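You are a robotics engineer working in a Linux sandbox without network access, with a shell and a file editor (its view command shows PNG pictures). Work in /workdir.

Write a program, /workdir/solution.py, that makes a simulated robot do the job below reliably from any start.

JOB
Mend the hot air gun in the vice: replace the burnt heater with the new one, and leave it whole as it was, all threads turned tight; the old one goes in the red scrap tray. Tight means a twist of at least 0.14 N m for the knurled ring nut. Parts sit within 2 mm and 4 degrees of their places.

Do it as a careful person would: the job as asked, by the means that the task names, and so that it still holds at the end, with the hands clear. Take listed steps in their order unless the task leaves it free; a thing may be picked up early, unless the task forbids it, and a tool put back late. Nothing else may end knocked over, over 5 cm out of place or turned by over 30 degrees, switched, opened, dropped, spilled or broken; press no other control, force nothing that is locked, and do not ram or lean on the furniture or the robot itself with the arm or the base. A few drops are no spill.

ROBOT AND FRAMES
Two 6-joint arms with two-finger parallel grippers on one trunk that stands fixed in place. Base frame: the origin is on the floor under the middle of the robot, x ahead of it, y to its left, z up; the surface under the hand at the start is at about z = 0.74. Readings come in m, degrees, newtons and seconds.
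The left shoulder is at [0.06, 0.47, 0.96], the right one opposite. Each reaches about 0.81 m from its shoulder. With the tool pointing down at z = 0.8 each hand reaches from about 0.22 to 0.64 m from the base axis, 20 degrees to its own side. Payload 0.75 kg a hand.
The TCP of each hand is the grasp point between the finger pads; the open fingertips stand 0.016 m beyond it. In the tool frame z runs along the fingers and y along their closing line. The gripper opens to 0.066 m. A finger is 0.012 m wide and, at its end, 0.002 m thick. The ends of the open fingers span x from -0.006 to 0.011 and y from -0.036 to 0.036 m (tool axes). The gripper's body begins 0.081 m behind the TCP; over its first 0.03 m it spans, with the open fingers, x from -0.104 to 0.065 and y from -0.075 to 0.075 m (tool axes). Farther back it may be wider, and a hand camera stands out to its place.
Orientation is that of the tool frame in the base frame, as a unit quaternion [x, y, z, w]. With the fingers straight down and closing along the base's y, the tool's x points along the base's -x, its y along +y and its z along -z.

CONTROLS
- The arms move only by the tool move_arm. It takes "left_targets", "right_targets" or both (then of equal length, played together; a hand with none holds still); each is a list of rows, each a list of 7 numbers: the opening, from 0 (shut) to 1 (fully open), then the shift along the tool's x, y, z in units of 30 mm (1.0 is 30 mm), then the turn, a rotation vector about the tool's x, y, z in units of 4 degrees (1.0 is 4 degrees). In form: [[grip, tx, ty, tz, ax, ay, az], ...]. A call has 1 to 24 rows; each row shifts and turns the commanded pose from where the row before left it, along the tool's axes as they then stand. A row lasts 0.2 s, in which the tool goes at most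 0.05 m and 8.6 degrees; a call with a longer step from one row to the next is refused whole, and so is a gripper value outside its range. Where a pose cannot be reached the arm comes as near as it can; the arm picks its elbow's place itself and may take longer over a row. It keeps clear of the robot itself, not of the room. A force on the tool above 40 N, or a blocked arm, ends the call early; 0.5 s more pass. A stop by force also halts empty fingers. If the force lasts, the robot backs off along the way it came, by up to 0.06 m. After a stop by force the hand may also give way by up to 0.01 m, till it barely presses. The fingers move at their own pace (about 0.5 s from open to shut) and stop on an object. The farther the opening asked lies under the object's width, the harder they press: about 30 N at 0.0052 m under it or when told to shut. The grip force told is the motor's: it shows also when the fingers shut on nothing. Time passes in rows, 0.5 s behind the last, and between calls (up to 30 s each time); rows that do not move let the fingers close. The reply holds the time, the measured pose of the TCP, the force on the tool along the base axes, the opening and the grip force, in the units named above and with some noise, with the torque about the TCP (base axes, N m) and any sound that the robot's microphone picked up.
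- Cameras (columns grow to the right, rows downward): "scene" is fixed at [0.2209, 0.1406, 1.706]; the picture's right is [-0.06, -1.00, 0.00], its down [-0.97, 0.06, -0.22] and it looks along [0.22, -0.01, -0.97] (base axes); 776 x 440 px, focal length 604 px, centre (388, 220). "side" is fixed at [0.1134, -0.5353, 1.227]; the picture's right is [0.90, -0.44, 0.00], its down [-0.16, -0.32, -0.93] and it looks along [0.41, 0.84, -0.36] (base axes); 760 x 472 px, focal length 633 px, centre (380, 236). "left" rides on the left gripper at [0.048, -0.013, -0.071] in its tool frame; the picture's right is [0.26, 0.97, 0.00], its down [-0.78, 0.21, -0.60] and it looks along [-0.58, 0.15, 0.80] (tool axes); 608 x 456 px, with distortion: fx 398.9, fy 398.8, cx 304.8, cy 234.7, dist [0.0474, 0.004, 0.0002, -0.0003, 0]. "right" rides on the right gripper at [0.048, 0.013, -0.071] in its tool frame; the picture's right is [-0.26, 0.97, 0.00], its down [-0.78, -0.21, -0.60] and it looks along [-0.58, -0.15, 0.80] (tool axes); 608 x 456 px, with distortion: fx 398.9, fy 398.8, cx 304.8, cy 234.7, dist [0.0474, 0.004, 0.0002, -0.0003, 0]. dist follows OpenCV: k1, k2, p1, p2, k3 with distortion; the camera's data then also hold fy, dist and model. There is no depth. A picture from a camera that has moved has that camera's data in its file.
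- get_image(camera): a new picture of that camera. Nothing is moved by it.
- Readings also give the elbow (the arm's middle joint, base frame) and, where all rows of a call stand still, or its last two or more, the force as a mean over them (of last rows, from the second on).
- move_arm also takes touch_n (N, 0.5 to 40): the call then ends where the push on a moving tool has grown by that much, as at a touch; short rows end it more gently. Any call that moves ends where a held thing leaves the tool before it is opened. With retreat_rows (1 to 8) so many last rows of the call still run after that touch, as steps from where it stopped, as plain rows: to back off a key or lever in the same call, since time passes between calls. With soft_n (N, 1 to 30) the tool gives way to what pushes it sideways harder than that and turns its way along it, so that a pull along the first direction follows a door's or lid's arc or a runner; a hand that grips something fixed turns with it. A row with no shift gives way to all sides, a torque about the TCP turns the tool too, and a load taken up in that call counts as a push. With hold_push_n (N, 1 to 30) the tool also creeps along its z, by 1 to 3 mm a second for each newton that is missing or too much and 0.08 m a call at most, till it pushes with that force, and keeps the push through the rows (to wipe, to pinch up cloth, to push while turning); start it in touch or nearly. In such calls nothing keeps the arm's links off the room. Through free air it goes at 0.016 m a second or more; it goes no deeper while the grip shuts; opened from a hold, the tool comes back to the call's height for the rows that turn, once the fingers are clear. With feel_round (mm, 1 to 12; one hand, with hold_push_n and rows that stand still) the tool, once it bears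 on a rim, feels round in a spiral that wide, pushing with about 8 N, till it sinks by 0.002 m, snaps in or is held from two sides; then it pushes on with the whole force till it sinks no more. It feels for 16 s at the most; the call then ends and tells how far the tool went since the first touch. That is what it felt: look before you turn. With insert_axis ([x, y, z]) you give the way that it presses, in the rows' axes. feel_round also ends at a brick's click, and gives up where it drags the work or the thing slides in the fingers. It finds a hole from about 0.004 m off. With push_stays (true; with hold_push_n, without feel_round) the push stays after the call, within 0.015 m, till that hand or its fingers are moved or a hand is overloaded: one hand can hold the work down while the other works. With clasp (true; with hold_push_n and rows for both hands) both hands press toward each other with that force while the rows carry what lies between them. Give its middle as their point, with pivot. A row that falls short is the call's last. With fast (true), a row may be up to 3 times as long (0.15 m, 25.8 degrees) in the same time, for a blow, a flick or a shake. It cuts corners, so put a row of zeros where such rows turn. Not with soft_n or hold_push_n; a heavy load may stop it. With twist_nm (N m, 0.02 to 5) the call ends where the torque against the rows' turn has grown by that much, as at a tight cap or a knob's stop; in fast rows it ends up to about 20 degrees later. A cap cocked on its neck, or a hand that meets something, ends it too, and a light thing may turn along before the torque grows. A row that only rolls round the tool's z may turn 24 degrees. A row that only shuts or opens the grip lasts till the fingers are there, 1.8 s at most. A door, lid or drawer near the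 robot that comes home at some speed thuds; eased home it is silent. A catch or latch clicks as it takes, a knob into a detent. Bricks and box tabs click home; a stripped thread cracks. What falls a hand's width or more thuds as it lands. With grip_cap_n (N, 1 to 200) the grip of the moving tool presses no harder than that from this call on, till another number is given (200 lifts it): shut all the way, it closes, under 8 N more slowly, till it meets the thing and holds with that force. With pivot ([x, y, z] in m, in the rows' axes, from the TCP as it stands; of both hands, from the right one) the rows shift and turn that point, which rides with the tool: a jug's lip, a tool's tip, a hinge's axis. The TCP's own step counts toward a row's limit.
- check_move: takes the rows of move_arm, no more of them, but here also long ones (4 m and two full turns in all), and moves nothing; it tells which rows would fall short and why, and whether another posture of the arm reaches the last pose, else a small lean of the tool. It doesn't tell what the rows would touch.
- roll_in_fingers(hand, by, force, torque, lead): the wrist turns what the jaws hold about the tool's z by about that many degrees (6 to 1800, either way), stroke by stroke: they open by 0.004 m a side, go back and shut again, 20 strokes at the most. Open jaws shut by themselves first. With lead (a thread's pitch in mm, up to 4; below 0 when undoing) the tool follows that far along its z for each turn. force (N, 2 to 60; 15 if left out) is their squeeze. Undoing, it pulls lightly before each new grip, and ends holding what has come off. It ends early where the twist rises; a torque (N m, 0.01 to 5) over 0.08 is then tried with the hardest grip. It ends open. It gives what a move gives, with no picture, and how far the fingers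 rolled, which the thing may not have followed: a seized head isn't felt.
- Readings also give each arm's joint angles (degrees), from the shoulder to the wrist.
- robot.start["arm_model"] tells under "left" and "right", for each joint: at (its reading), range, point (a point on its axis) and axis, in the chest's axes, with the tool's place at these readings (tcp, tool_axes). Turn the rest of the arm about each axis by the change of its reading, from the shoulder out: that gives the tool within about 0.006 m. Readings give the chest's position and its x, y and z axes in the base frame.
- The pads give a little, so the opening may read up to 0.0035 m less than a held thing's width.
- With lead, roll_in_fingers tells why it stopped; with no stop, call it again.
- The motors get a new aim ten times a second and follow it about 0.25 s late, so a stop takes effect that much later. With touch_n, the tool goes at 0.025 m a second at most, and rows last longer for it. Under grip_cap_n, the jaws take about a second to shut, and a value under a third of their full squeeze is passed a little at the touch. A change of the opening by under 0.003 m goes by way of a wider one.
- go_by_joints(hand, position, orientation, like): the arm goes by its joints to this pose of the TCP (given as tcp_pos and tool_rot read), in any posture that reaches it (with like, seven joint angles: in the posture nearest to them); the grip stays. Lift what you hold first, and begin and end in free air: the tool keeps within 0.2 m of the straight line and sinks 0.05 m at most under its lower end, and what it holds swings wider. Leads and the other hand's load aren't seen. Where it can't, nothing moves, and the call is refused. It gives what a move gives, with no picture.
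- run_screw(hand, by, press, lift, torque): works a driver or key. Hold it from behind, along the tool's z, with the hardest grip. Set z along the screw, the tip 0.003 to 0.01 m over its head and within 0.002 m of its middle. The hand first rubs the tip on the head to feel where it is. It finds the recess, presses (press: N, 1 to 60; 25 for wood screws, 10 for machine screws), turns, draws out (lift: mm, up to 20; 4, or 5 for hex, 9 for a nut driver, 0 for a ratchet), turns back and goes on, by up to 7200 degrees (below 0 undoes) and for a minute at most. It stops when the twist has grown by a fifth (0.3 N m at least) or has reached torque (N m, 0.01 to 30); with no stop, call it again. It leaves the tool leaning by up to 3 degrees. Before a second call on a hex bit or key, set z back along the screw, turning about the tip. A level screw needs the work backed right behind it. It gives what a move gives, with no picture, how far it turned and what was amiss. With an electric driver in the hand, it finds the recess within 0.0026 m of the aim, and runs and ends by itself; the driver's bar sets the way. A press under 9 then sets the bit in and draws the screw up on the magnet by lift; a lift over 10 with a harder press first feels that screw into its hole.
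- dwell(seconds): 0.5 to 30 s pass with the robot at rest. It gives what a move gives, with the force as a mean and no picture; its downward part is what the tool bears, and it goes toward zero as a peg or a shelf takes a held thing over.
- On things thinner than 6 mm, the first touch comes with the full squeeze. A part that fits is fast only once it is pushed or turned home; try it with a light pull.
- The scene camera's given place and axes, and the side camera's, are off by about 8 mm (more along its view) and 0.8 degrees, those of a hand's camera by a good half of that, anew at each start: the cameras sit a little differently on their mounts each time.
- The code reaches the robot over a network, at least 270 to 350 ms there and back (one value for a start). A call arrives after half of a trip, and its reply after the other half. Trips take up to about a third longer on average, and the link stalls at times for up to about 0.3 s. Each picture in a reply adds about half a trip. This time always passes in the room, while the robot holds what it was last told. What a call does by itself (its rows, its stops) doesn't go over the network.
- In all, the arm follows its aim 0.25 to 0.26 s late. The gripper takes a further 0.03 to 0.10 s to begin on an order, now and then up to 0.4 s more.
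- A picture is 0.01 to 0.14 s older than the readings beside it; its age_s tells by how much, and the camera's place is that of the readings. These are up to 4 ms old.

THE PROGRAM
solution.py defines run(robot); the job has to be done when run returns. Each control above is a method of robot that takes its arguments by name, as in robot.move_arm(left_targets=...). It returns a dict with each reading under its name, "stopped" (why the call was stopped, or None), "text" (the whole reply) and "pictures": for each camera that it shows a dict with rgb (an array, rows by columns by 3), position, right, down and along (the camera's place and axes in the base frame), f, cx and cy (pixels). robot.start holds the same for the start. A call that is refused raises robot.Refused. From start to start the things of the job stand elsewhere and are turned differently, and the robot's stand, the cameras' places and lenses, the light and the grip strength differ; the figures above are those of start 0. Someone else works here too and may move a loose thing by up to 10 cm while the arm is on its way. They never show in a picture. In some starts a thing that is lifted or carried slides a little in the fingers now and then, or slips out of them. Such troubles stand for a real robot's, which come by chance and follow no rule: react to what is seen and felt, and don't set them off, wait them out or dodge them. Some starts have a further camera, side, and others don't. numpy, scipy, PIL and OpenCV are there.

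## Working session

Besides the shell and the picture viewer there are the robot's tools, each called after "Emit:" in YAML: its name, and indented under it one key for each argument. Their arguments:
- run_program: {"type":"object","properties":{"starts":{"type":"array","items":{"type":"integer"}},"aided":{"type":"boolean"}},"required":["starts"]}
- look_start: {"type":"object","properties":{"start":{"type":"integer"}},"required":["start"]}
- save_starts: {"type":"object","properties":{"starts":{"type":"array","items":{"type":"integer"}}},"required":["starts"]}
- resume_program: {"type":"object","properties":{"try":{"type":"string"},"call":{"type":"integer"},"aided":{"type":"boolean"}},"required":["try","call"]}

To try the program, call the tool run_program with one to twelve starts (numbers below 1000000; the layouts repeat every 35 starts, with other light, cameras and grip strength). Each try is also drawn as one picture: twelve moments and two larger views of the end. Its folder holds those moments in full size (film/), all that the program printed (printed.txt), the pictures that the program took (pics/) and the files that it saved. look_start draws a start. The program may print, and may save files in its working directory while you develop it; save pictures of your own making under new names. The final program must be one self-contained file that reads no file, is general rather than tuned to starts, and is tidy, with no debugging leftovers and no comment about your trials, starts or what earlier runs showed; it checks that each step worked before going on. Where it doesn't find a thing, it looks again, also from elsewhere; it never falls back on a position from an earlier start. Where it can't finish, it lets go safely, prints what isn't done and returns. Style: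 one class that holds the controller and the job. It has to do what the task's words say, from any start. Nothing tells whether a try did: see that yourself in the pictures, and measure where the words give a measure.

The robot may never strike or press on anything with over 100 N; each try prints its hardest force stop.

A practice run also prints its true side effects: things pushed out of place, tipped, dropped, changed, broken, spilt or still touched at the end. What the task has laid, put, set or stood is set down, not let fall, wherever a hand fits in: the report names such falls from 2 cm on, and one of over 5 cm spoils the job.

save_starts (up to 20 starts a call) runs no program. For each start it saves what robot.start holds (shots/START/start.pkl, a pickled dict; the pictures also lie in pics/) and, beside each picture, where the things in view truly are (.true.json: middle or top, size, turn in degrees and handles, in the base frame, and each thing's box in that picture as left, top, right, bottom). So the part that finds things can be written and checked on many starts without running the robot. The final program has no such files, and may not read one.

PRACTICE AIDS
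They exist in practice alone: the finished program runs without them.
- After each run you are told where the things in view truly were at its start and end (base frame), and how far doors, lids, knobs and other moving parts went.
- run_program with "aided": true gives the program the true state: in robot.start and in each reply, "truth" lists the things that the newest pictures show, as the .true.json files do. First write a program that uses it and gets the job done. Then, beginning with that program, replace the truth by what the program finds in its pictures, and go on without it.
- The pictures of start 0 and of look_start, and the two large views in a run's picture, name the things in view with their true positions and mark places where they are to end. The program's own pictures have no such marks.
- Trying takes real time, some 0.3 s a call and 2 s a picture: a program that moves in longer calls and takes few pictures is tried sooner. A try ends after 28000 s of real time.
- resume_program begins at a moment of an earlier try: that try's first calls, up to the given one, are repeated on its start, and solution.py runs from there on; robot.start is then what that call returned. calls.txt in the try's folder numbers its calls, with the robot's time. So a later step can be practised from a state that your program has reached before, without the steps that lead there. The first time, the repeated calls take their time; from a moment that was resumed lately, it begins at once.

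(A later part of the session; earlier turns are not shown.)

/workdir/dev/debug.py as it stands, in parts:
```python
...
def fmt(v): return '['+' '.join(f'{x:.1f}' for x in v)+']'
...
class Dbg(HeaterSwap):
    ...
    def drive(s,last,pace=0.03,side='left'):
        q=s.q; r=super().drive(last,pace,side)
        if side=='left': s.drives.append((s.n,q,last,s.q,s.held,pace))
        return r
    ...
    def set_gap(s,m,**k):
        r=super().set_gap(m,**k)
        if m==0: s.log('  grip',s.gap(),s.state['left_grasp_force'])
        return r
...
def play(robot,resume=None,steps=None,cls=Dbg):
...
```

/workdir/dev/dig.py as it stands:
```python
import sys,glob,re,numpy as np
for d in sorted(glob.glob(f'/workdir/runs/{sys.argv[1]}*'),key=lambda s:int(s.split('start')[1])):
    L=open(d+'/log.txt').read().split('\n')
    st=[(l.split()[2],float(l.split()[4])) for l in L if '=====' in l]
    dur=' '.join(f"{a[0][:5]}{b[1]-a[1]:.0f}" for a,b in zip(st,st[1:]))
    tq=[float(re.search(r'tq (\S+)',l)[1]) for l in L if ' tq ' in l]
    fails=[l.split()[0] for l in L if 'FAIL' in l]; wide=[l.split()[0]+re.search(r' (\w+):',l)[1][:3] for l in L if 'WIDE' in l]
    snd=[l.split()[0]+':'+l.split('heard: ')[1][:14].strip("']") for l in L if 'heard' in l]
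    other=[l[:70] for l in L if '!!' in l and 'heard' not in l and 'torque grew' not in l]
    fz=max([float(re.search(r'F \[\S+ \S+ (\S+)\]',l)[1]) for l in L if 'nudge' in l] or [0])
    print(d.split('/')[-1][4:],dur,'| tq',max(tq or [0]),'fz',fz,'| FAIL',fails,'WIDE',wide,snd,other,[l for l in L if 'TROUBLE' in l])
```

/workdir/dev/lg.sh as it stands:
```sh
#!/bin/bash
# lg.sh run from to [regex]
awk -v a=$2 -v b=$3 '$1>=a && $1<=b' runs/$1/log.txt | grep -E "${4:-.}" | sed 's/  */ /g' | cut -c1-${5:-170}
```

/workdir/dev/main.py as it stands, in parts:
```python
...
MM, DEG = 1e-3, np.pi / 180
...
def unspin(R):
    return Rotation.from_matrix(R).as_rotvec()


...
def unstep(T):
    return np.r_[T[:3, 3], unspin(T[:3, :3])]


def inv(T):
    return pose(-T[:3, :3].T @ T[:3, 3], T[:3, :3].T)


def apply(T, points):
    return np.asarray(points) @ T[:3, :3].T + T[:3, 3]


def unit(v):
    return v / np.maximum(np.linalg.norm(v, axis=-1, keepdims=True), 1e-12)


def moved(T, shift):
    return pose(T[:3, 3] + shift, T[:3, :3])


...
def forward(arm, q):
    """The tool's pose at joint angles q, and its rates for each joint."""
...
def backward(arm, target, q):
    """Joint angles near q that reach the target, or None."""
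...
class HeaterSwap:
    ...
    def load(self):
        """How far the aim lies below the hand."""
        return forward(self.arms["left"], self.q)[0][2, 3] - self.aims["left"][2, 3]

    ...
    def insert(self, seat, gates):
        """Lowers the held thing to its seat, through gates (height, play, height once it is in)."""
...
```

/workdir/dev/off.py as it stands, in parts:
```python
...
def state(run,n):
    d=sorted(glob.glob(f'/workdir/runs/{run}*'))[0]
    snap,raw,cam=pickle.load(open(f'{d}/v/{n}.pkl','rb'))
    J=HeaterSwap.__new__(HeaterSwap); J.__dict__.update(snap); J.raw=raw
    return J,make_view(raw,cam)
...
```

Emit:
run_program:
  starts: [87,104,111,129,143,158]

```text
start 87: the program ran to its end; ended at 813 s after 335 calls; force stops 0; side effects: none; picture: runs/033_start87/film.png
truly, at the start (base frame, m): steel heater tube middle [0.455, 0.105, 0.891], turned -90.0 degrees; new heater middle [0.56, -0.063, 0.782], turned -77.0 degrees; knurled ring nut middle [0.455, 0.105, 0.85], turned -90.0 degrees; scrap top [0.465, 0.275, 0.744], turned -87.0 degrees; earpiece middle [0.373, -0.163, 0.754], turned -95.0 degrees; wide camera middle [0.433, -0.163, 0.755], turned -98.0 degrees; main camera middle [0.373, -0.225, 0.755], turned -84.0 degrees; main board middle [0.433, -0.221, 0.754], turned -87.0 degrees; small parts board middle [0.445, -0.225, 0.746], turned -90.0 degrees; main board cover middle [0.505, -0.195, 0.752], turned -93.0 degrees; heater stand middle [0.56, -0.063, 0.753], turned -77.0 degrees; red scrap tray middle [0.465, 0.275, 0.754], turned -87.0 degrees; front camera middle [0.373, -0.283, 0.754], turned -86.0 degrees; copper shield can middle [0.433, -0.283, 0.752], turned -94.0 degrees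; vibration motor middle [0.505, -0.275, 0.754], turned -90.0 degrees; hot air gun leaflet middle [0.668, 0.216, 0.873], turned -93.0 degrees
truly, at the end (base frame, m): steel heater tube middle [0.454, 0.105, 0.891], turned -86.0 degrees; new heater middle [0.455, 0.105, 0.871], turned -90.0 degrees; knurled ring nut middle [0.455, 0.105, 0.85], turned 92.0 degrees; burnt heater middle [0.461, 0.278, 0.753], turned -176.0 degrees; scrap top [0.466, 0.275, 0.744], turned -87.0 degrees; front camera middle [0.373, -0.283, 0.754], turned -86.0 degrees; main camera middle [0.373, -0.225, 0.755], turned -84.0 degrees; red scrap tray middle [0.466, 0.275, 0.754], turned -87.0 degrees; copper shield can middle [0.433, -0.283, 0.752], turned -94.0 degrees; main board middle [0.433, -0.221, 0.754], turned -87.0 degrees; earpiece middle [0.373, -0.163, 0.754], turned -95.0 degrees; empty phone frame middle [0.465, -0.45, 0.754], turned -90.0 degrees; small parts board middle [0.445, -0.225, 0.746], turned -90.0 degrees; vibration motor middle [0.505, -0.275, 0.754], turned -90.0 degrees; wide camera middle [0.433, -0.163, 0.755], turned -98.0 degrees; main board cover middle [0.505, -0.195, 0.752], turned -93.0 degrees
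Done.

start 104: the program ran to its end; ended at 553 s after 228 calls; force stops 0; side effects: none; picture: runs/033_start104/film.png
truly, at the start (base frame, m): steel heater tube middle [0.455, 0.105, 0.891], turned -90.0 degrees; new heater middle [0.372, -0.031, 0.782], turned -86.0 degrees; knurled ring nut middle [0.455, 0.105, 0.85], turned -90.0 degrees; scrap top [0.465, 0.275, 0.744], turned -87.0 degrees; heater stand middle [0.372, -0.031, 0.753], turned -86.0 degrees; earpiece middle [0.373, -0.163, 0.754], turned -95.0 degrees; wide camera middle [0.433, -0.163, 0.755], turned -98.0 degrees; main camera middle [0.373, -0.225, 0.755], turned -84.0 degrees; main board middle [0.433, -0.221, 0.754], turned -87.0 degrees; main board cover middle [0.505, -0.195, 0.752], turned -93.0 degrees; small parts board middle [0.445, -0.225, 0.746], turned -90.0 degrees; front camera middle [0.373, -0.283, 0.754], turned -86.0 degrees; copper shield can middle [0.433, -0.283, 0.752], turned -94.0 degrees; red scrap tray middle [0.465, 0.275, 0.754], turned -87.0 degrees
truly, at the end (base frame, m): steel heater tube middle [0.455, 0.104, 0.891], turned -89.0 degrees; new heater middle [0.455, 0.105, 0.871], turned -90.0 degrees; knurled ring nut middle [0.455, 0.105, 0.85], turned 93.0 degrees; burnt heater middle [0.46, 0.276, 0.753], turned -175.0 degrees; scrap top [0.465, 0.275, 0.744], turned -87.0 degrees; front camera middle [0.373, -0.283, 0.754], turned -86.0 degrees; red scrap tray middle [0.465, 0.275, 0.754], turned -87.0 degrees; main camera middle [0.373, -0.225, 0.755], turned -84.0 degrees; copper shield can middle [0.433, -0.283, 0.752], turned -94.0 degrees; main board middle [0.433, -0.221, 0.754], turned -87.0 degrees; earpiece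 middle [0.373, -0.163, 0.754], turned -95.0 degrees; empty phone frame middle [0.465, -0.45, 0.754], turned -90.0 degrees; small parts board middle [0.445, -0.225, 0.746], turned -90.0 degrees; wide camera middle [0.433, -0.163, 0.755], turned -98.0 degrees; vibration motor middle [0.505, -0.275, 0.754], turned -90.0 degrees; main board cover middle [0.505, -0.195, 0.752], turned -93.0 degrees
Done.

start 111: the program ran to its end; ended at 522 s after 231 calls; force stops 0; side effects: none; picture: runs/033_start111/film.png
truly, at the start (base frame, m): steel heater tube middle [0.405, 0.155, 0.891], turned -90.0 degrees; new heater middle [0.382, -0.013, 0.782], turned -71.0 degrees; knurled ring nut middle [0.405, 0.155, 0.85], turned -90.0 degrees; scrap top [0.415, 0.325, 0.744], turned -87.0 degrees; heater stand middle [0.382, -0.013, 0.753], turned -71.0 degrees; earpiece middle [0.323, -0.113, 0.754], turned -95.0 degrees; wide camera middle [0.383, -0.113, 0.755], turned -98.0 degrees; main camera middle [0.323, -0.175, 0.755], turned -84.0 degrees; main board middle [0.383, -0.171, 0.754], turned -87.0 degrees; small parts board middle [0.395, -0.175, 0.746], turned -90.0 degrees; main board cover middle [0.455, -0.145, 0.752], turned -93.0 degrees; front camera middle [0.323, -0.233, 0.754], turned -86.0 degrees; red scrap tray middle [0.415, 0.325, 0.754], turned -87.0 degrees; copper shield can middle [0.383, -0.233, 0.752], turned -94.0 degrees
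truly, at the end (base frame, m): steel heater tube middle [0.405, 0.154, 0.891], turned -90.0 degrees; new heater middle [0.405, 0.155, 0.871], turned -90.0 degrees; knurled ring nut middle [0.405, 0.155, 0.85], turned 97.0 degrees; burnt heater middle [0.41, 0.329, 0.753], turned -177.0 degrees; scrap top [0.415, 0.325, 0.744], turned -87.0 degrees; red scrap tray middle [0.415, 0.325, 0.754], turned -87.0 degrees; front camera middle [0.323, -0.233, 0.754], turned -86.0 degrees; empty phone frame middle [0.415, -0.4, 0.754], turned -90.0 degrees; copper shield can middle [0.383, -0.233, 0.752], turned -94.0 degrees; main camera middle [0.323, -0.175, 0.755], turned -84.0 degrees; main board middle [0.383, -0.171, 0.754], turned -87.0 degrees; vibration motor middle [0.455, -0.225, 0.754], turned -90.0 degrees; small parts board middle [0.395, -0.175, 0.746], turned -90.0 degrees; earpiece middle [0.323, -0.113, 0.754], turned -95.0 degrees; wide camera middle [0.383, -0.113, 0.755], turned -98.0 degrees; main board cover middle [0.455, -0.145, 0.752], turned -93.0 degrees
Done.

start 129: the program ran to its end; ended at 549 s after 228 calls; force stops 0; side effects: none; picture: runs/033_start129/film.png
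truly, at the start (base frame, m): steel heater tube middle [0.505, 0.105, 0.891], turned -90.0 degrees; new heater middle [0.405, 0.032, 0.782], turned -112.0 degrees; knurled ring nut middle [0.505, 0.105, 0.85], turned -90.0 degrees; scrap top [0.515, 0.275, 0.744], turned -87.0 degrees; heater stand middle [0.405, 0.032, 0.753], turned -112.0 degrees; earpiece middle [0.423, -0.163, 0.754], turned -95.0 degrees; wide camera middle [0.483, -0.163, 0.755], turned -98.0 degrees; main camera middle [0.423, -0.225, 0.755], turned -84.0 degrees; main board middle [0.483, -0.221, 0.754], turned -87.0 degrees; small parts board middle [0.495, -0.225, 0.746], turned -90.0 degrees; main board cover middle [0.555, -0.195, 0.752], turned -93.0 degrees; front camera middle [0.423, -0.283, 0.754], turned -86.0 degrees; copper shield can middle [0.483, -0.283, 0.752], turned -94.0 degrees; red scrap tray middle [0.515, 0.275, 0.754], turned -87.0 degrees
truly, at the end (base frame, m): steel heater tube middle [0.504, 0.105, 0.891], turned -87.0 degrees; new heater middle [0.505, 0.105, 0.871], turned -89.0 degrees; knurled ring nut middle [0.505, 0.105, 0.85], turned 104.0 degrees; burnt heater middle [0.508, 0.276, 0.753], turned -176.0 degrees; scrap top [0.515, 0.275, 0.744], turned -87.0 degrees; front camera middle [0.423, -0.283, 0.754], turned -86.0 degrees; main camera middle [0.423, -0.225, 0.755], turned -84.0 degrees; red scrap tray middle [0.515, 0.275, 0.754], turned -87.0 degrees; copper shield can middle [0.483, -0.283, 0.752], turned -94.0 degrees; main board middle [0.483, -0.221, 0.754], turned -87.0 degrees; empty phone frame middle [0.515, -0.45, 0.754], turned -90.0 degrees; small parts board middle [0.495, -0.225, 0.746], turned -90.0 degrees; vibration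 motor middle [0.555, -0.275, 0.754], turned -90.0 degrees; main board cover middle [0.555, -0.195, 0.752], turned -93.0 degrees; heater stand middle [0.405, 0.032, 0.753], turned -112.0 degrees
Done.

start 143: the program ran to its end; ended at 493 s after 189 calls; force stops 0; side effects: none; picture: runs/033_start143/film.png
truly, at the start (base frame, m): steel heater tube middle [0.455, 0.105, 0.891], turned -90.0 degrees; new heater middle [0.446, -0.063, 0.782], turned -89.0 degrees; knurled ring nut middle [0.455, 0.105, 0.85], turned -90.0 degrees; scrap top [0.465, 0.275, 0.744], turned -87.0 degrees; earpiece middle [0.373, -0.163, 0.754], turned -95.0 degrees; heater stand middle [0.446, -0.063, 0.753], turned -89.0 degrees; wide camera middle [0.433, -0.163, 0.755], turned -98.0 degrees; main camera middle [0.373, -0.225, 0.755], turned -84.0 degrees; main board middle [0.433, -0.221, 0.754], turned -87.0 degrees; small parts board middle [0.445, -0.225, 0.746], turned -90.0 degrees; main board cover middle [0.505, -0.195, 0.752], turned -93.0 degrees; front camera middle [0.373, -0.283, 0.754], turned -86.0 degrees; copper shield can middle [0.433, -0.283, 0.752], turned -94.0 degrees; red scrap tray middle [0.465, 0.275, 0.754], turned -87.0 degrees; hot air gun leaflet middle [0.675, 0.144, 0.873], turned -90.0 degrees
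truly, at the end (base frame, m): steel heater tube middle [0.346, 0.185, 0.783], turned -91.0 degrees; new heater middle [0.446, -0.063, 0.782], turned -89.0 degrees; knurled ring nut middle [0.346, 0.185, 0.747], turned 96.0 degrees; burnt heater middle [0.462, 0.277, 0.753], turned -177.0 degrees; scrap top [0.465, 0.275, 0.744], turned -87.0 degrees; front camera middle [0.373, -0.283, 0.754], turned -86.0 degrees; main camera middle [0.373, -0.225, 0.755], turned -84.0 degrees; copper shield can middle [0.433, -0.283, 0.752], turned -94.0 degrees; main board middle [0.433, -0.221, 0.754], turned -87.0 degrees; earpiece middle [0.373, -0.163, 0.754], turned -95.0 degrees; empty phone frame middle [0.465, -0.45, 0.754], turned -90.0 degrees; small parts board middle [0.445, -0.225, 0.746], turned -90.0 degrees; wide camera middle [0.433, -0.163, 0.755], turned -98.0 degrees; vibration motor middle [0.505, -0.275, 0.754], turned -90.0 degrees; main board cover middle [0.505, -0.195, 0.752], turned -93.0 degrees
Trouble: the fingers did not close on the new heater.
Trouble: the fingers did not close on the new heater.
Trouble: the fingers did not close on the new heater.
Trouble: the fingers did not close on the new heater.
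Not done: the new heater is not fitted, the ring nut is not tight.

start 158: the program ran to its end; ended at 549 s after 239 calls; force stops 0; side effects: none; picture: runs/033_start158/film.png
truly, at the start (base frame, m): steel heater tube middle [0.405, 0.155, 0.891], turned -90.0 degrees; new heater middle [0.357, 0.038, 0.782], turned -79.0 degrees; knurled ring nut middle [0.405, 0.155, 0.85], turned -90.0 degrees; scrap top [0.415, 0.325, 0.744], turned -87.0 degrees; wide camera middle [0.383, -0.113, 0.755], turned -98.0 degrees; earpiece middle [0.323, -0.113, 0.754], turned -95.0 degrees; heater stand middle [0.357, 0.038, 0.753], turned -79.0 degrees; main board middle [0.383, -0.171, 0.754], turned -87.0 degrees; main camera middle [0.323, -0.175, 0.755], turned -84.0 degrees; main board cover middle [0.455, -0.145, 0.752], turned -93.0 degrees; small parts board middle [0.395, -0.175, 0.746], turned -90.0 degrees; front camera middle [0.323, -0.233, 0.754], turned -86.0 degrees; copper shield can middle [0.383, -0.233, 0.752], turned -94.0 degrees; vibration motor middle [0.455, -0.225, 0.754], turned -90.0 degrees; hot air gun leaflet middle [0.627, 0.158, 0.873], turned -94.0 degrees; red scrap tray middle [0.415, 0.325, 0.754], turned -87.0 degrees
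truly, at the end (base frame, m): steel heater tube middle [0.405, 0.155, 0.891], turned -86.0 degrees; new heater middle [0.405, 0.155, 0.871], turned -90.0 degrees; knurled ring nut middle [0.405, 0.155, 0.85], turned 98.0 degrees; burnt heater middle [0.412, 0.327, 0.753], turned -177.0 degrees; scrap top [0.415, 0.325, 0.744], turned -87.0 degrees; red scrap tray middle [0.415, 0.325, 0.754], turned -87.0 degrees; front camera middle [0.323, -0.233, 0.754], turned -86.0 degrees; empty phone frame middle [0.415, -0.4, 0.754], turned -90.0 degrees; copper shield can middle [0.383, -0.233, 0.752], turned -94.0 degrees; main camera middle [0.323, -0.175, 0.755], turned -84.0 degrees; main board middle [0.383, -0.171, 0.754], turned -87.0 degrees; vibration motor middle [0.455, -0.225, 0.754], turned -90.0 degrees; small parts board middle [0.395, -0.175, 0.746], turned -90.0 degrees; earpiece middle [0.323, -0.113, 0.754], turned -95.0 degrees; wide camera middle [0.383, -0.113, 0.755], turned -98.0 degrees; main board cover middle [0.455, -0.145, 0.752], turned -93.0 degrees
Done.
```

```bash
cd /workdir; python3 dev/dig.py 033 | cut -c1-420; grep -h -E "cover| grip 0.0[012]" runs/033_*/log.txt | awk '{printf "%s:%s ",$2,$3}'; echo; dev/lg.sh 033_start143 80 125 . 150
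```

```text
start87 surve30 undo_76 park_55 scrap61 fit_n259 fit_n35 refit173 tight118 | tq 0.47 fz 9.9 | FAIL ['112', '120', '122', '124', '125', '127', '129', '131', '133', '135', '137', '139', '141', '142', '144', '146', '148', '150', '152', '154', '155', '157', '159', '161', '163', '165', '167', '169', '171', '175', '177', '184', '188', '190', '192', '194', '196', '198'] WIDE ['139new', '169new', '171new', '173new', '198new'
start104 surve31 undo_70 park_39 scrap51 fit_n85 refit163 tight108 | tq 0.49 fz 3.5 | FAIL [] WIDE ['82tra'] ['69:pop', '118:snap'] [] []
start111 surve27 undo_71 park_38 scrap55 fit_n81 refit141 tight102 | tq 0.52 fz 3.7 | FAIL [] WIDE ['185tub'] ['70:pop', '117:snap'] [] []
start129 surve28 undo_76 park_36 scrap57 fit_n71 refit166 tight106 | tq 0.52 fz 3.3 | FAIL [] WIDE ['178tub'] ['72:pop', '115:snap'] [] []
start143 surve31 undo_80 park_38 scrap51 fit_n55 fit_n66 fit_n70 fit_n98 | tq 0 fz -1.7 | FAIL [] WIDE [] ['73:pop'] [] ['105 TROUBLE fit_new the fingers did not close on the new heater ', '129 TROUBLE fit_new the fingers did not close on the new heater ', '156 TROUBLE fit_new the fingers did not close on the new heater ', '186 TROUBLE fit_new the fingers did not close on the new heater ']
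start158 surve32 undo_79 park_36 scrap54 fit_n71 refit151 tight121 | tq 0.42 fz 4.0 | FAIL [] WIDE ['180tub'] ['71:pop', '113:snap'] [] []
grip:0.0204 grip:0.016 cover:0.153 grip:0.016 grip:0.0204 grip:0.0204 grip:0.0158 cover:0.16 grip:0.0161 grip:0.0204 grip:0.0204 grip:0.0159 cover:0.155 grip:0.0159 grip:0.0204 grip:0.0206 grip:0.0162 cover:0.16 grip:0.0205 grip:0.0158 cover:0.155 grip:0.0162 grip:0.0205 grip:0.0203 grip:0.016 cover:0.154 grip:0.0161 grip:0.016 grip:0.0203 
80 go [466.4 296.3 782.9] h-87 t50 err [3.1 -1.4 1.8] 0.6 7s F [-2.3 0.6 3.3]
82 go [468.1 295.1 843.9] h-87 t50 err [1.3 -0.4 1.0] 0.4 3s F [3.1 0.1 0.9]
84 go [392.9 279.5 878.6] h-25 t0 err [-1.1 0.9 -0.3] 0.2 6s F [-5.9 3.5 -1.3]
85 fol OK 0.76/0.76 n229 s4 tray:0.78 D[1.6 -0.6 0.4 -3.5 -0.6 3.3] 
85 cover 0.16
85 ===== fit_new t 200.2
86 go [387.7 -20.2 896.0] h-54 t0 err [0.8 0.1 0.3] 0.1 6s F [-3.8 4.0 0.4]
87 fol OK 0.74/0.74 n619 s2 stand:0.75 new:0.72 D[1.0 -0.2 0.7 -3.3 -0.9 2.3] 
89 go [437.4 -43.7 846.1] h-54 t24 err [-44.1 26.4 48.7] 24.1 2s F [-1.0 2.0 1.3]
90 fol OK 0.74/0.74 n580 s0 stand:0.75 new:0.72 D[1.0 -0.3 0.7 -3.3 -0.8 2.1] 
91 go [449.4 -59.7 800.5] h-54 t24 err [-55.6 43.4 95.0] 24.3 2s F [-0.5 -0.1 0.5]
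92 fol OK 0.74/0.74 n578 s1 stand:0.76 new:0.71 D[0.9 -0.3 0.7 -3.3 -0.7 2.1] 
104 go [449.3 -59.4 800.5] h-54 t24 err [-45.0 41.9 44.9] 16.4 37s F [8.3 -13.2 -2.1]
105 grip 0.0 19.7
105 TROUBLE fit_new the fingers did not close on the new heater 
107 go [403.8 -15.1 885.7] h-55 t7 err [-32.4 24.4 60.3] 12.8 2s F [-4.1 5.8 -1.2]
107 ===== fit_new t 255.5
108 go [387.0 -18.7 896.2] h-54 t0 err [-17.1 29.1 51.4] 6.7 1s F [-4.4 6.3 -0.7]
109 fol OK 0.75/0.75 n454 s0 stand:0.78 new:0.69 D[0.9 -0.3 0.7 -3.3 -0.7 2.0] 
111 go [437.2 -42.9 846.2] h-54 t24 err [-70.1 58.1 109.5] 31.3 2s F [-1.6 4.4 -0.1]
112 fol OK 0.74/0.75 n429 s0 stand:0.78 new:0.68 D[0.9 -0.3 0.7 -3.3 -0.6 2.0] 
114 go [449.2 -59.1 800.5] h-54 t24 err [-84.3 74.6 138.7] 32.9 4s F [3.5 -3.5 -2.0]
115 fol OK 0.74/0.75 n446 s0 stand:0.78 new:0.69 D[0.9 -0.4 0.7 -3.3 -0.6 2.0] 
```

```bash
cd /workdir; sed -n 84,108p runs/033_start143/calls.txt | tr '\n' ';'; echo; python3 - <<'EOF'
import sys; sys.path.insert(0,'dev')
from debug import *
moves,drives,arm=pickle.load(open('runs/033_start143/moves.pkl','rb'))
for n,k,aims,r in moves:
    if 82<=n<=116:
        A=aims['left']; R=Rotation.from_quat(r['left_tool_rot']).as_matrix()
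        print(n,r['clock'],'aim',fmt(A[:3,3]*1000),'read',fmt(np.array(r['left_tcp_pos'])*1000),f"{np.linalg.norm(unspin(R.T@A[:3,:3]))/DEG:.1f}",r['left_joint angles'],r['left_finger_gap'],r['stopped'])
for d in drives:
    if 84<=d[0]<=92: print(d[0],fmt(d[1]/DEG),fmt(d[2]/DEG),fmt(d[3]/DEG),d[5])
print(arm.limits/DEG)
EOF
grep -v "^Trouble" runs/033_start143/printed.txt | head
```

```text
84 200.2 s move_arm;85 200.5 s get_image;86 206.4 s move_arm;87 206.7 s get_image;88 209.4 s move_arm;89 211.8 s move_arm;90 212.1 s get_image;91 214.2 s move_arm;92 214.4 s get_image;93 216.5 s move_arm;94 220.2 s move_arm;95 221.9 s move_arm;96 223.4 s move_arm;97 224.5 s move_arm;98 229.4 s move_arm;99 235.1 s move_arm;100 236.6 s move_arm;101 242.3 s move_arm;102 243.7 s move_arm;103 249.4 s move_arm;104 250.9 s move_arm;105 252.4 s move_arm;106 253.8 s move_arm;107 255.5 s move_arm;108 256.6 s move_arm;
82 193.3 aim [476.8 296.1 850.6] read [478.1 295.7 851.6] 0.4 [2.3, 29.3, 0.0, 107.9, 67.1, 58.6, -130.2] 0.0351 None
83 194.5 aim [477.2 296.0 850.9] read [477.5 295.3 851.7] 0.3 [2.3, 29.3, 0.0, 107.9, 67.2, 58.8, -130.2] 0.0659 None
84 200.2 aim [389.6 277.7 878.1] read [388.5 278.5 877.8] 0.2 [28.6, 13.7, 0.0, 108.5, 3.8, 58.6, 1.5] 0.0659 None
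86 206.4 aim [390.6 -16.1 890.9] read [391.4 -16.0 891.2] 0.1 [54.5, 64.8, 0.0, 14.3, 3.6, 101.9, -0.8] 0.0659 None
88 209.4 aim [390.8 -16.1 891.0] read [391.2 -15.2 891.1] 0.4 [54.5, 65.2, 0.0, 13.6, 3.5, 102.4, -0.8] 0.05 None
89 211.8 aim [439.6 -42.2 846.0] read [392.0 -15.7 895.5] 24.4 [54.5, 65.3, 0.0, 12.5, 3.5, 102.9, -0.8] 0.05 None
91 214.2 aim [451.5 -58.3 800.0] read [392.1 -15.5 895.6] 24.5 [54.5, 65.4, 0.0, 12.2, 3.5, 103.1, -0.8] 0.05 None
93 216.5 aim [451.3 -58.4 800.2] read [390.7 -13.0 894.3] 25.4 [54.5, 65.4, 0.0, 12.6, 3.4, 103.7, -0.8] 0.05 None
94 220.2 aim [451.3 -58.4 800.2] read [404.8 -20.7 851.9] 18.0 [54.1, 55.5, 0.0, 40.3, 2.4, 78.3, -1.6] 0.05 None
95 221.9 aim [451.3 -58.4 800.2] read [382.3 -2.3 911.0] 28.2 [54.9, 62.5, 0.0, 15.2, 2.4, 106.6, -1.1] 0.05 None
96 223.4 aim [451.3 -58.4 800.2] read [381.6 -3.2 912.6] 28.0 [55.0, 62.9, 0.0, 14.1, 2.4, 107.1, -1.0] 0.05 None
97 224.5 aim [451.3 -58.4 800.2] read [381.5 -3.1 912.5] 28.1 [55.0, 63.2, 0.0, 13.3, 2.4, 107.6, -1.0] 0.05 None
98 229.4 aim [451.3 -58.4 800.2] read [401.8 -15.5 843.0] 17.4 [54.2, 53.2, 0.0, 46.6, 2.1, 73.9, -1.3] 0.05 None
99 235.1 aim [451.3 -58.4 800.2] read [402.9 -17.8 843.5] 16.5 [54.2, 53.0, 0.0, 46.8, 2.0, 72.9, -1.5] 0.05 None
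100 236.6 aim [451.3 -58.4 800.2] read [401.8 -15.9 843.6] 17.1 [54.2, 53.0, 0.0, 46.8, 2.1, 73.6, -1.5] 0.05 None
101 242.3 aim [451.3 -58.4 800.2] read [404.0 -19.4 848.8] 16.2 [54.3, 52.9, 0.0, 46.0, 2.0, 73.5, -1.5] 0.05 None
102 243.7 aim [451.3 -58.4 800.2] read [403.1 -17.4 846.1] 16.7 [54.2, 52.9, 0.0, 46.6, 2.0, 73.4, -1.4] 0.05 None
103 249.4 aim [451.3 -58.4 800.2] read [404.4 -19.1 846.9] 16.3 [54.2, 53.1, 0.0, 46.1, 2.1, 73.3, -1.5] 0.05 None
104 250.9 aim [451.3 -58.4 800.2] read [403.6 -17.9 845.3] 16.5 [54.1, 53.0, 0.0, 46.4, 2.2, 73.3, -1.5] 0.05 None
105 252.4 aim [451.3 -58.4 800.2] read [403.0 -15.5 845.3] 17.1 [54.2, 53.0, 0.0, 46.5, 1.9, 73.9, -1.5] 0.0 None
106 253.8 aim [451.3 -58.4 800.2] read [403.0 -15.6 845.6] 17.1 [54.2, 53.0, 0.0, 46.5, 1.9, 73.9, -1.5] 0.055 None
107 255.5 aim [402.6 -15.6 885.7] read [369.6 9.6 946.0] 13.0 [55.7, 58.6, 0.0, 16.0, 1.2, 111.6, -1.2] 0.055 None
108 256.6 aim [385.3 -18.7 896.4] read [368.1 10.8 947.5] 6.9 [55.7, 58.7, 0.0, 15.7, 1.3, 112.3, -1.2] 0.055 None
110 259.0 aim [384.7 -18.0 897.3] read [367.9 11.0 942.2] 7.0 [55.7, 58.7, 0.0, 16.7, 1.3, 111.7, -1.2] 0.0502 None
111 261.2 aim [439.0 -42.3 845.6] read [365.4 15.7 955.2] 31.7 [55.7, 58.7, 0.0, 14.3, 1.2, 114.7, -1.2] 0.0502 None
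113 263.7 aim [451.1 -58.2 799.6] read [364.2 16.7 946.7] 32.8 [55.7, 58.7, 0.0, 16.0, 1.2, 114.2, -1.2] 0.0502 None
114 265.4 aim [451.1 -58.2 799.6] read [363.1 15.6 938.6] 33.2 [56.0, 58.6, 0.0, 17.9, 1.0, 112.8, -1.3] 0.0502 None
116 267.9 aim [451.1 -58.3 799.4] read [362.6 15.4 941.1] 33.3 [56.0, 58.5, 0.0, 17.5, 1.0, 113.2, -1.4] 0.0502 None
84 [2.3 29.3 107.9 67.1 58.8 -130.2] [28.6 13.9 108.2 3.6 58.8 1.7] [28.5 13.8 108.5 3.8 58.7 1.4] 0.03
86 [28.6 13.7 108.5 3.8 58.7 1.5] [54.5 63.3 17.3 3.7 100.3 -0.9] [54.5 64.0 16.0 3.7 100.9 -0.8] 0.03
89 [54.5 65.4 13.1 3.5 102.7 -0.7] [52.6 50.0 55.1 3.6 51.5 -2.6] [54.5 65.3 12.5 3.5 102.9 -0.8] 0.03
91 [54.5 65.3 12.5 3.5 102.9 -0.8] [52.6 59.3 46.1 3.6 51.2 -2.5] [54.5 65.1 12.8 3.5 102.8 -0.9] 0.01
[[-175.  175.]
 [-104.   70.]
 [   2.  178.]
 [-175.  175.]
 [-105.  126.]
 [-175.  175.]]
Not done: the new heater is not fitted, the ring nut is not tight.
```

```bash
cd /workdir; cat > solution.py <<'EOF'
import sys; sys.path.insert(0,'/workdir/dev')
from debug import *
class Stop(BaseException): pass
def run(robot):
    mv=robot.move_arm; cnt=[0]
    def short(t): return [l for l in t.split('\n') if l and not l.startswith(('right','chest','left_wrist','left_grasp','left_finger','left_tool','left_elbow'))]
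    class R:
        start=robot.start; Refused=robot.Refused
        def get_image(s,**k): return robot.get_image(**k)
        def move_arm(s,**k):
            cnt[0]+=1
            c=robot.check_move(left_targets=k['left_targets']); print(cnt[0],len(k['left_targets']),'CHECK',c['text'][:600])
            if cnt[0]==3: print(np.round(k['left_targets'],2).tolist())
            r=mv(**k); print('  ',short(r['text']))
            if cnt[0]>=4: raise Stop()
            return r
    play(R(),resume=('033_start143','ck_85'))
EOF
```

```text
(no output)
```

Emit:
resume_program:
  try: "033_start143"
  call: 85

```text
start 143: the program ran to its end; ended at 216 s after 12 calls; force stops 0; side effects: none; picture: runs/034_start143/film.png
truly, at the start (base frame, m): steel heater tube middle [0.455, 0.105, 0.891], turned -90.0 degrees; new heater middle [0.446, -0.063, 0.782], turned -89.0 degrees; knurled ring nut middle [0.455, 0.105, 0.85], turned -90.0 degrees; scrap top [0.465, 0.275, 0.744], turned -87.0 degrees; earpiece middle [0.373, -0.163, 0.754], turned -95.0 degrees; heater stand middle [0.446, -0.063, 0.753], turned -89.0 degrees; wide camera middle [0.433, -0.163, 0.755], turned -98.0 degrees; main camera middle [0.373, -0.225, 0.755], turned -84.0 degrees; main board middle [0.433, -0.221, 0.754], turned -87.0 degrees; small parts board middle [0.445, -0.225, 0.746], turned -90.0 degrees; main board cover middle [0.505, -0.195, 0.752], turned -93.0 degrees; front camera middle [0.373, -0.283, 0.754], turned -86.0 degrees; copper shield can middle [0.433, -0.283, 0.752], turned -94.0 degrees; red scrap tray middle [0.465, 0.275, 0.754], turned -87.0 degrees; hot air gun leaflet middle [0.675, 0.144, 0.873], turned -90.0 degrees
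truly, at the end (base frame, m): steel heater tube middle [0.346, 0.185, 0.783], turned -91.0 degrees; new heater middle [0.446, -0.063, 0.782], turned -89.0 degrees; knurled ring nut middle [0.346, 0.185, 0.747], turned 96.0 degrees; burnt heater middle [0.462, 0.277, 0.753], turned -177.0 degrees; scrap top [0.465, 0.275, 0.744], turned -87.0 degrees; heater stand middle [0.446, -0.063, 0.753], turned -89.0 degrees; earpiece middle [0.373, -0.163, 0.754], turned -95.0 degrees; wide camera middle [0.433, -0.163, 0.755], turned -98.0 degrees; main camera middle [0.373, -0.225, 0.755], turned -84.0 degrees; main board middle [0.433, -0.221, 0.754], turned -87.0 degrees; main board cover middle [0.505, -0.195, 0.752], turned -93.0 degrees; small parts board middle [0.445, -0.225, 0.746], turned -90.0 degrees; front camera middle [0.373, -0.283, 0.754], turned -86.0 degrees; copper shield can middle [0.433, -0.283, 0.752], turned -94.0 degrees; vibration motor middle [0.505, -0.275, 0.754], turned -90.0 degrees; hot air gun leaflet middle [0.675, 0.144, 0.873], turned -90.0 degrees
1 20 CHECK every row is in reach
   ['clock: 206.0', 'left_tcp_pos: [0.3913, -0.0155, 0.8915]', 'left_joint angles: [54.5, 65.0, 0.0, 13.8, 3.6, 102.2, -0.7]', "left joints allow a turn about the tool's z of: [0.0, 0.0]"]
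2 1 CHECK every row is in reach
   ['clock: 209.6', 'left_tcp_pos: [0.3916, -0.0153, 0.8919]', 'left_mean force: [-2.0, 2.8, 1.41]', 'left_joint angles: [54.5, 65.4, 0.0, 12.9, 3.5, 102.8, -0.7]', "left joints allow a turn about the tool's z of: [0.0, 0.0]"]
3 13 CHECK left hand would fall short: row 1 (row 1: the arm is stretched; short by 0.019 m and 2.0 degrees; another posture of the arm reaches the last pose)
[[0.76, -0.06, 0.06, -0.6, -0.1, -0.41, 0.0], [0.76, -0.09, 0.05, -0.08, -0.02, -0.35, -0.01], [0.76, -0.12, 0.01, 0.11, 0.12, -0.49, -0.02], [0.76, -0.19, 0.11, 0.18, -0.02, -0.77, -0.06], [0.76, -0.21, 0.13, 0.22, -0.04, -0.88, -0.06], [0.76, -0.21, 0.14, 0.25, -0.05, -0.94, -0.06], [0.76, -0.2, 0.16, 0.27, -0.12, -0.97, -0.04], [0.76, -0.19, 0.17, 0.29, -0.16, -1.0, -0.02], [0.76, -0.1, 0.08, 0.19, -0.07, -0.61, -0.03], [0.76, -0.05, 0.04, 0.1, -0.04, -0.31, -0.01], [0.76, 0.0, 0.0, 0.0, -0.0, 0.0, -0.0], [0.76, 0.0, 0.0, 0.0, -0.0, 0.0, -0.0], [0.76, 0.46, -0.06, 0.7, 0.08, 0.59, -0.07]]
   ['clock: 212.2', 'left_tcp_pos: [0.3924, -0.0155, 0.8935]', 'left_joint angles: [54.5, 65.4, 0.0, 12.6, 3.3, 102.9, -0.7]', 'left hand out of reach, approached as far as the arm can: row 1 (row 1: the arm is stretched; short by 0.01 m and 1.0 degrees)', "left joints allow a turn about the tool's z of: [170.0, -170.0]"]
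4 20 CHECK left hand would fall short: row 1, 2, 3 (row 1: the arm is stretched; short by 0.026 m and 7.0 degrees; another posture of the arm reaches the last pose)
   ['clock: 215.0', 'left_tcp_pos: [0.3912, -0.0135, 0.8844]', 'left_joint angles: [54.5, 65.6, 0.0, 14.0, 3.3, 102.4, -0.7]', 'left hand out of reach, approached as far as the arm can: row 1 (row 1: the arm is stretched; short by 0.026 m and 7.0 degrees)', "left joints allow a turn about the tool's z of: [170.0, -170.0]"]
               ~~~~~~~~~~~~~~~~~~~^^^^^^^^^^^^^^^^^^^^^^^^^^^^^^^^^^^^^^^^^^^^^^^^^^^^^^^^^^^^^^^^^^^^^
  File "/workdir/dev/debug.py", line 14, in g
    r=f(**k); o=s._o; o.n+=1
  File "solution.py", line 15, in move_arm
    if cnt[0]>=4: raise Stop()
                  ^^^^^^^^^^^^
<run_path>.Stop
```

```bash
cd /workdir; cat > solution.py <<'EOF'
import sys; sys.path.insert(0,'/workdir/dev')
from debug import *
def run(robot):
    def probe(J):
        arm=J.arms['left']; A=J.aims['left']
        def rows(path):
            out=[]; a=J.aims['left']
            for T in path:
                c=unstep(inv(a)@T); out.append([1.0,*(c[:3]/.03),*(c[3:]/DEG/4)]); a=T
            return np.array(out).tolist()
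        def short(t): return [l[:150] for l in t.split('\n') if 'reach' in l or 'allow' in l and 'left' in l or 'left_joint' in l]
        for base in ([54.5,63.3,17.3,3.7,100.3,-.9],[30,40,17,3,60,0],[45,60,17,30,40,0]):
            q=np.radians(base); path=[]
            es=[40,30,25,20,17,14,11,8,5,3]
            for e in es:
                p=q.copy(); p[1]-=(e*DEG-q[2])*.47; p[4]-=(e*DEG-q[2])*.53; p[2]=e*DEG; path.append(forward(arm,p)[0])
            print(base,robot.check_move(left_targets=rows(path))['text'][:200])
        q=np.radians([54.5,63.3,17.3,3.7,100.3,-.9]); J.drive(q); print(short(J.state['text']),fmt(J.q/DEG),fmt(backward(arm,J.aims['left'],J.q)/DEG))
        J.set_gap(.05); print(short(J.state['text']))
        lead=np.radians([0,-1.8,.3,0,0,0]); T=forward(arm,J.q+lead)[0]
        W=apply(J.aims['left'],(0,0,-.2)); inward=unit(arm.points[1]-W)
        for mm in (-2,0,1,2,3,5,8):
            print(mm,robot.check_move(left_targets=rows([moved(T,inward*mm*MM)]))['text'][:110],'|',robot.check_move(left_targets=rows([moved(J.aims['left'],inward*mm*MM)]))['text'][:110])
        print(np.round(arm.points,3).tolist(),np.round(arm.tool[:3,3],3))
    play(robot,resume=('033_start143','ck_85'),steps=[probe])
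EOF
python3 - <<'EOF'
import sys,glob; sys.path.insert(0,'/workdir/dev')
from debug import *
for d in sorted(glob.glob('/workdir/runs/02[3-7]_*')+glob.glob('/workdir/runs/03[0-3]_*')):
    try: moves,drives,arm=pickle.load(open(d+'/moves.pkl','rb'))
    except Exception: continue
    el=[(r['left_joint angles'][3],n) for n,k,a,r in moves]
    bad=[(n,round(np.linalg.norm(a['left'][:3,3]-r['left_tcp_pos'])*1000)) for n,k,a,r in moves if np.linalg.norm(a['left'][:3,3]-r['left_tcp_pos'])>.022]
    if el and (min(el)[0]<28 or bad): print(d.split('/')[-1],min(el),bad[:4],end=' | ')
EOF
```

```text
024_start11 (25.3, 83) [] | 024_start12 (25.2, 59) [] | 024_start13 (23.6, 88) [] | 024_start15 (27.6, 84) [] | 024_start20 (24.3, 97) [] | 024_start9 (17.8, 87) [] | 025_start30 (22.9, 99) [] | 025_start31 (15.9, 86) [] | 026_start17 (20.2, 112) [] | 026_start26 (19.8, 63) [(67, 39)] | 026_start34 (23.2, 155) [(69, 25)] | 027_start0 (11.5, 102) [(81, 191), (82, 191), (84, 186), (85, 186)] | 027_start11 (19.5, 109) [] | 027_start7 (17.4, 130) [(125, 191)] | 027_start9 (12.8, 96) [] | 031_start9 (19.7, 112) [(119, 23), (136, 88)] | 032_start2 (11.2, 98) [] | 033_start104 (27.6, 98) [] | 033_start143 (12.2, 91) [(89, 74), (91, 120), (93, 121), (94, 79)] | 033_start87 (26.3, 93) [] | 
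```

Emit:
resume_program:
  try: "033_start143"
  call: 85

```text
start 143: the program ran to its end; ended at 212 s after 19 calls; force stops 0; side effects: none; picture: runs/035_start143/film.png
truly, at the start (base frame, m): steel heater tube middle [0.455, 0.105, 0.891], turned -90.0 degrees; new heater middle [0.446, -0.063, 0.782], turned -89.0 degrees; knurled ring nut middle [0.455, 0.105, 0.85], turned -90.0 degrees; scrap top [0.465, 0.275, 0.744], turned -87.0 degrees; earpiece middle [0.373, -0.163, 0.754], turned -95.0 degrees; heater stand middle [0.446, -0.063, 0.753], turned -89.0 degrees; wide camera middle [0.433, -0.163, 0.755], turned -98.0 degrees; main camera middle [0.373, -0.225, 0.755], turned -84.0 degrees; main board middle [0.433, -0.221, 0.754], turned -87.0 degrees; small parts board middle [0.445, -0.225, 0.746], turned -90.0 degrees; main board cover middle [0.505, -0.195, 0.752], turned -93.0 degrees; front camera middle [0.373, -0.283, 0.754], turned -86.0 degrees; copper shield can middle [0.433, -0.283, 0.752], turned -94.0 degrees; red scrap tray middle [0.465, 0.275, 0.754], turned -87.0 degrees; hot air gun leaflet middle [0.675, 0.144, 0.873], turned -90.0 degrees
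truly, at the end (base frame, m): steel heater tube middle [0.346, 0.185, 0.783], turned -91.0 degrees; new heater middle [0.446, -0.063, 0.782], turned -89.0 degrees; knurled ring nut middle [0.346, 0.185, 0.747], turned 96.0 degrees; burnt heater middle [0.462, 0.277, 0.753], turned -177.0 degrees; scrap top [0.465, 0.275, 0.744], turned -87.0 degrees; heater stand middle [0.446, -0.063, 0.753], turned -89.0 degrees; earpiece middle [0.373, -0.163, 0.754], turned -95.0 degrees; main camera middle [0.373, -0.225, 0.755], turned -84.0 degrees; main board cover middle [0.505, -0.195, 0.752], turned -93.0 degrees; small parts board middle [0.445, -0.225, 0.746], turned -90.0 degrees; front camera middle [0.373, -0.283, 0.754], turned -86.0 degrees; copper shield can middle [0.433, -0.283, 0.752], turned -94.0 degrees; vibration motor middle [0.505, -0.275, 0.754], turned -90.0 degrees; hot air gun leaflet middle [0.675, 0.144, 0.873], turned -90.0 degrees; red scrap tray middle [0.465, 0.275, 0.754], turned -87.0 degrees; empty phone frame middle [0.465, -0.45, 0.754], turned -90.0 degrees
[54.5, 63.3, 17.3, 3.7, 100.3, -0.9] every row is in reach
[30, 40, 17, 3, 60, 0] every row is in reach
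[45, 60, 17, 30, 40, 0] left hand would fall short: row 7, 8, 9 (row 7: the arm is stretched; short by 0.004 m and 1.0 degrees; another posture of the arm reaches the last pose)
['left_joint angles: [54.3, 63.5, 0.0, 17.3, 3.6, 100.5, -0.5]', 'left hand out of reach, approached as far as the arm can: row 17 (row 17: the arm is stretched; short by 0.003 m and 0.0 degrees)', "left joints allow a turn about the tool's z of: [170.0, -170.0]"] [54.3 63.5 17.2 3.6 100.5 -0.5] [54.4 63.4 17.3 3.7 100.4 -0.8]
['left_joint angles: [54.4, 63.5, 0.0, 17.6, 3.6, 100.1, -0.6]', "left joints allow a turn about the tool's z of: [170.0, -170.0]"]
-2 every row is in reach | every row is in reach
0 every row is in reach | every row is in reach
1 every row is in reach | every row is in reach
2 every row is in reach | every row is in reach
3 every row is in reach | every row is in reach
5 every row is in reach | every row is in reach
8 every row is in reach | every row is in reach
[[0.06, 0.47, 0.912], [0.06, 0.47, 0.96], [0.116, 0.404, 1.253], [0.242, 0.256, 1.302], [0.305, 0.182, 1.327], [0.304, 0.183, 1.222]] [0.3 0.2 1.1]
```

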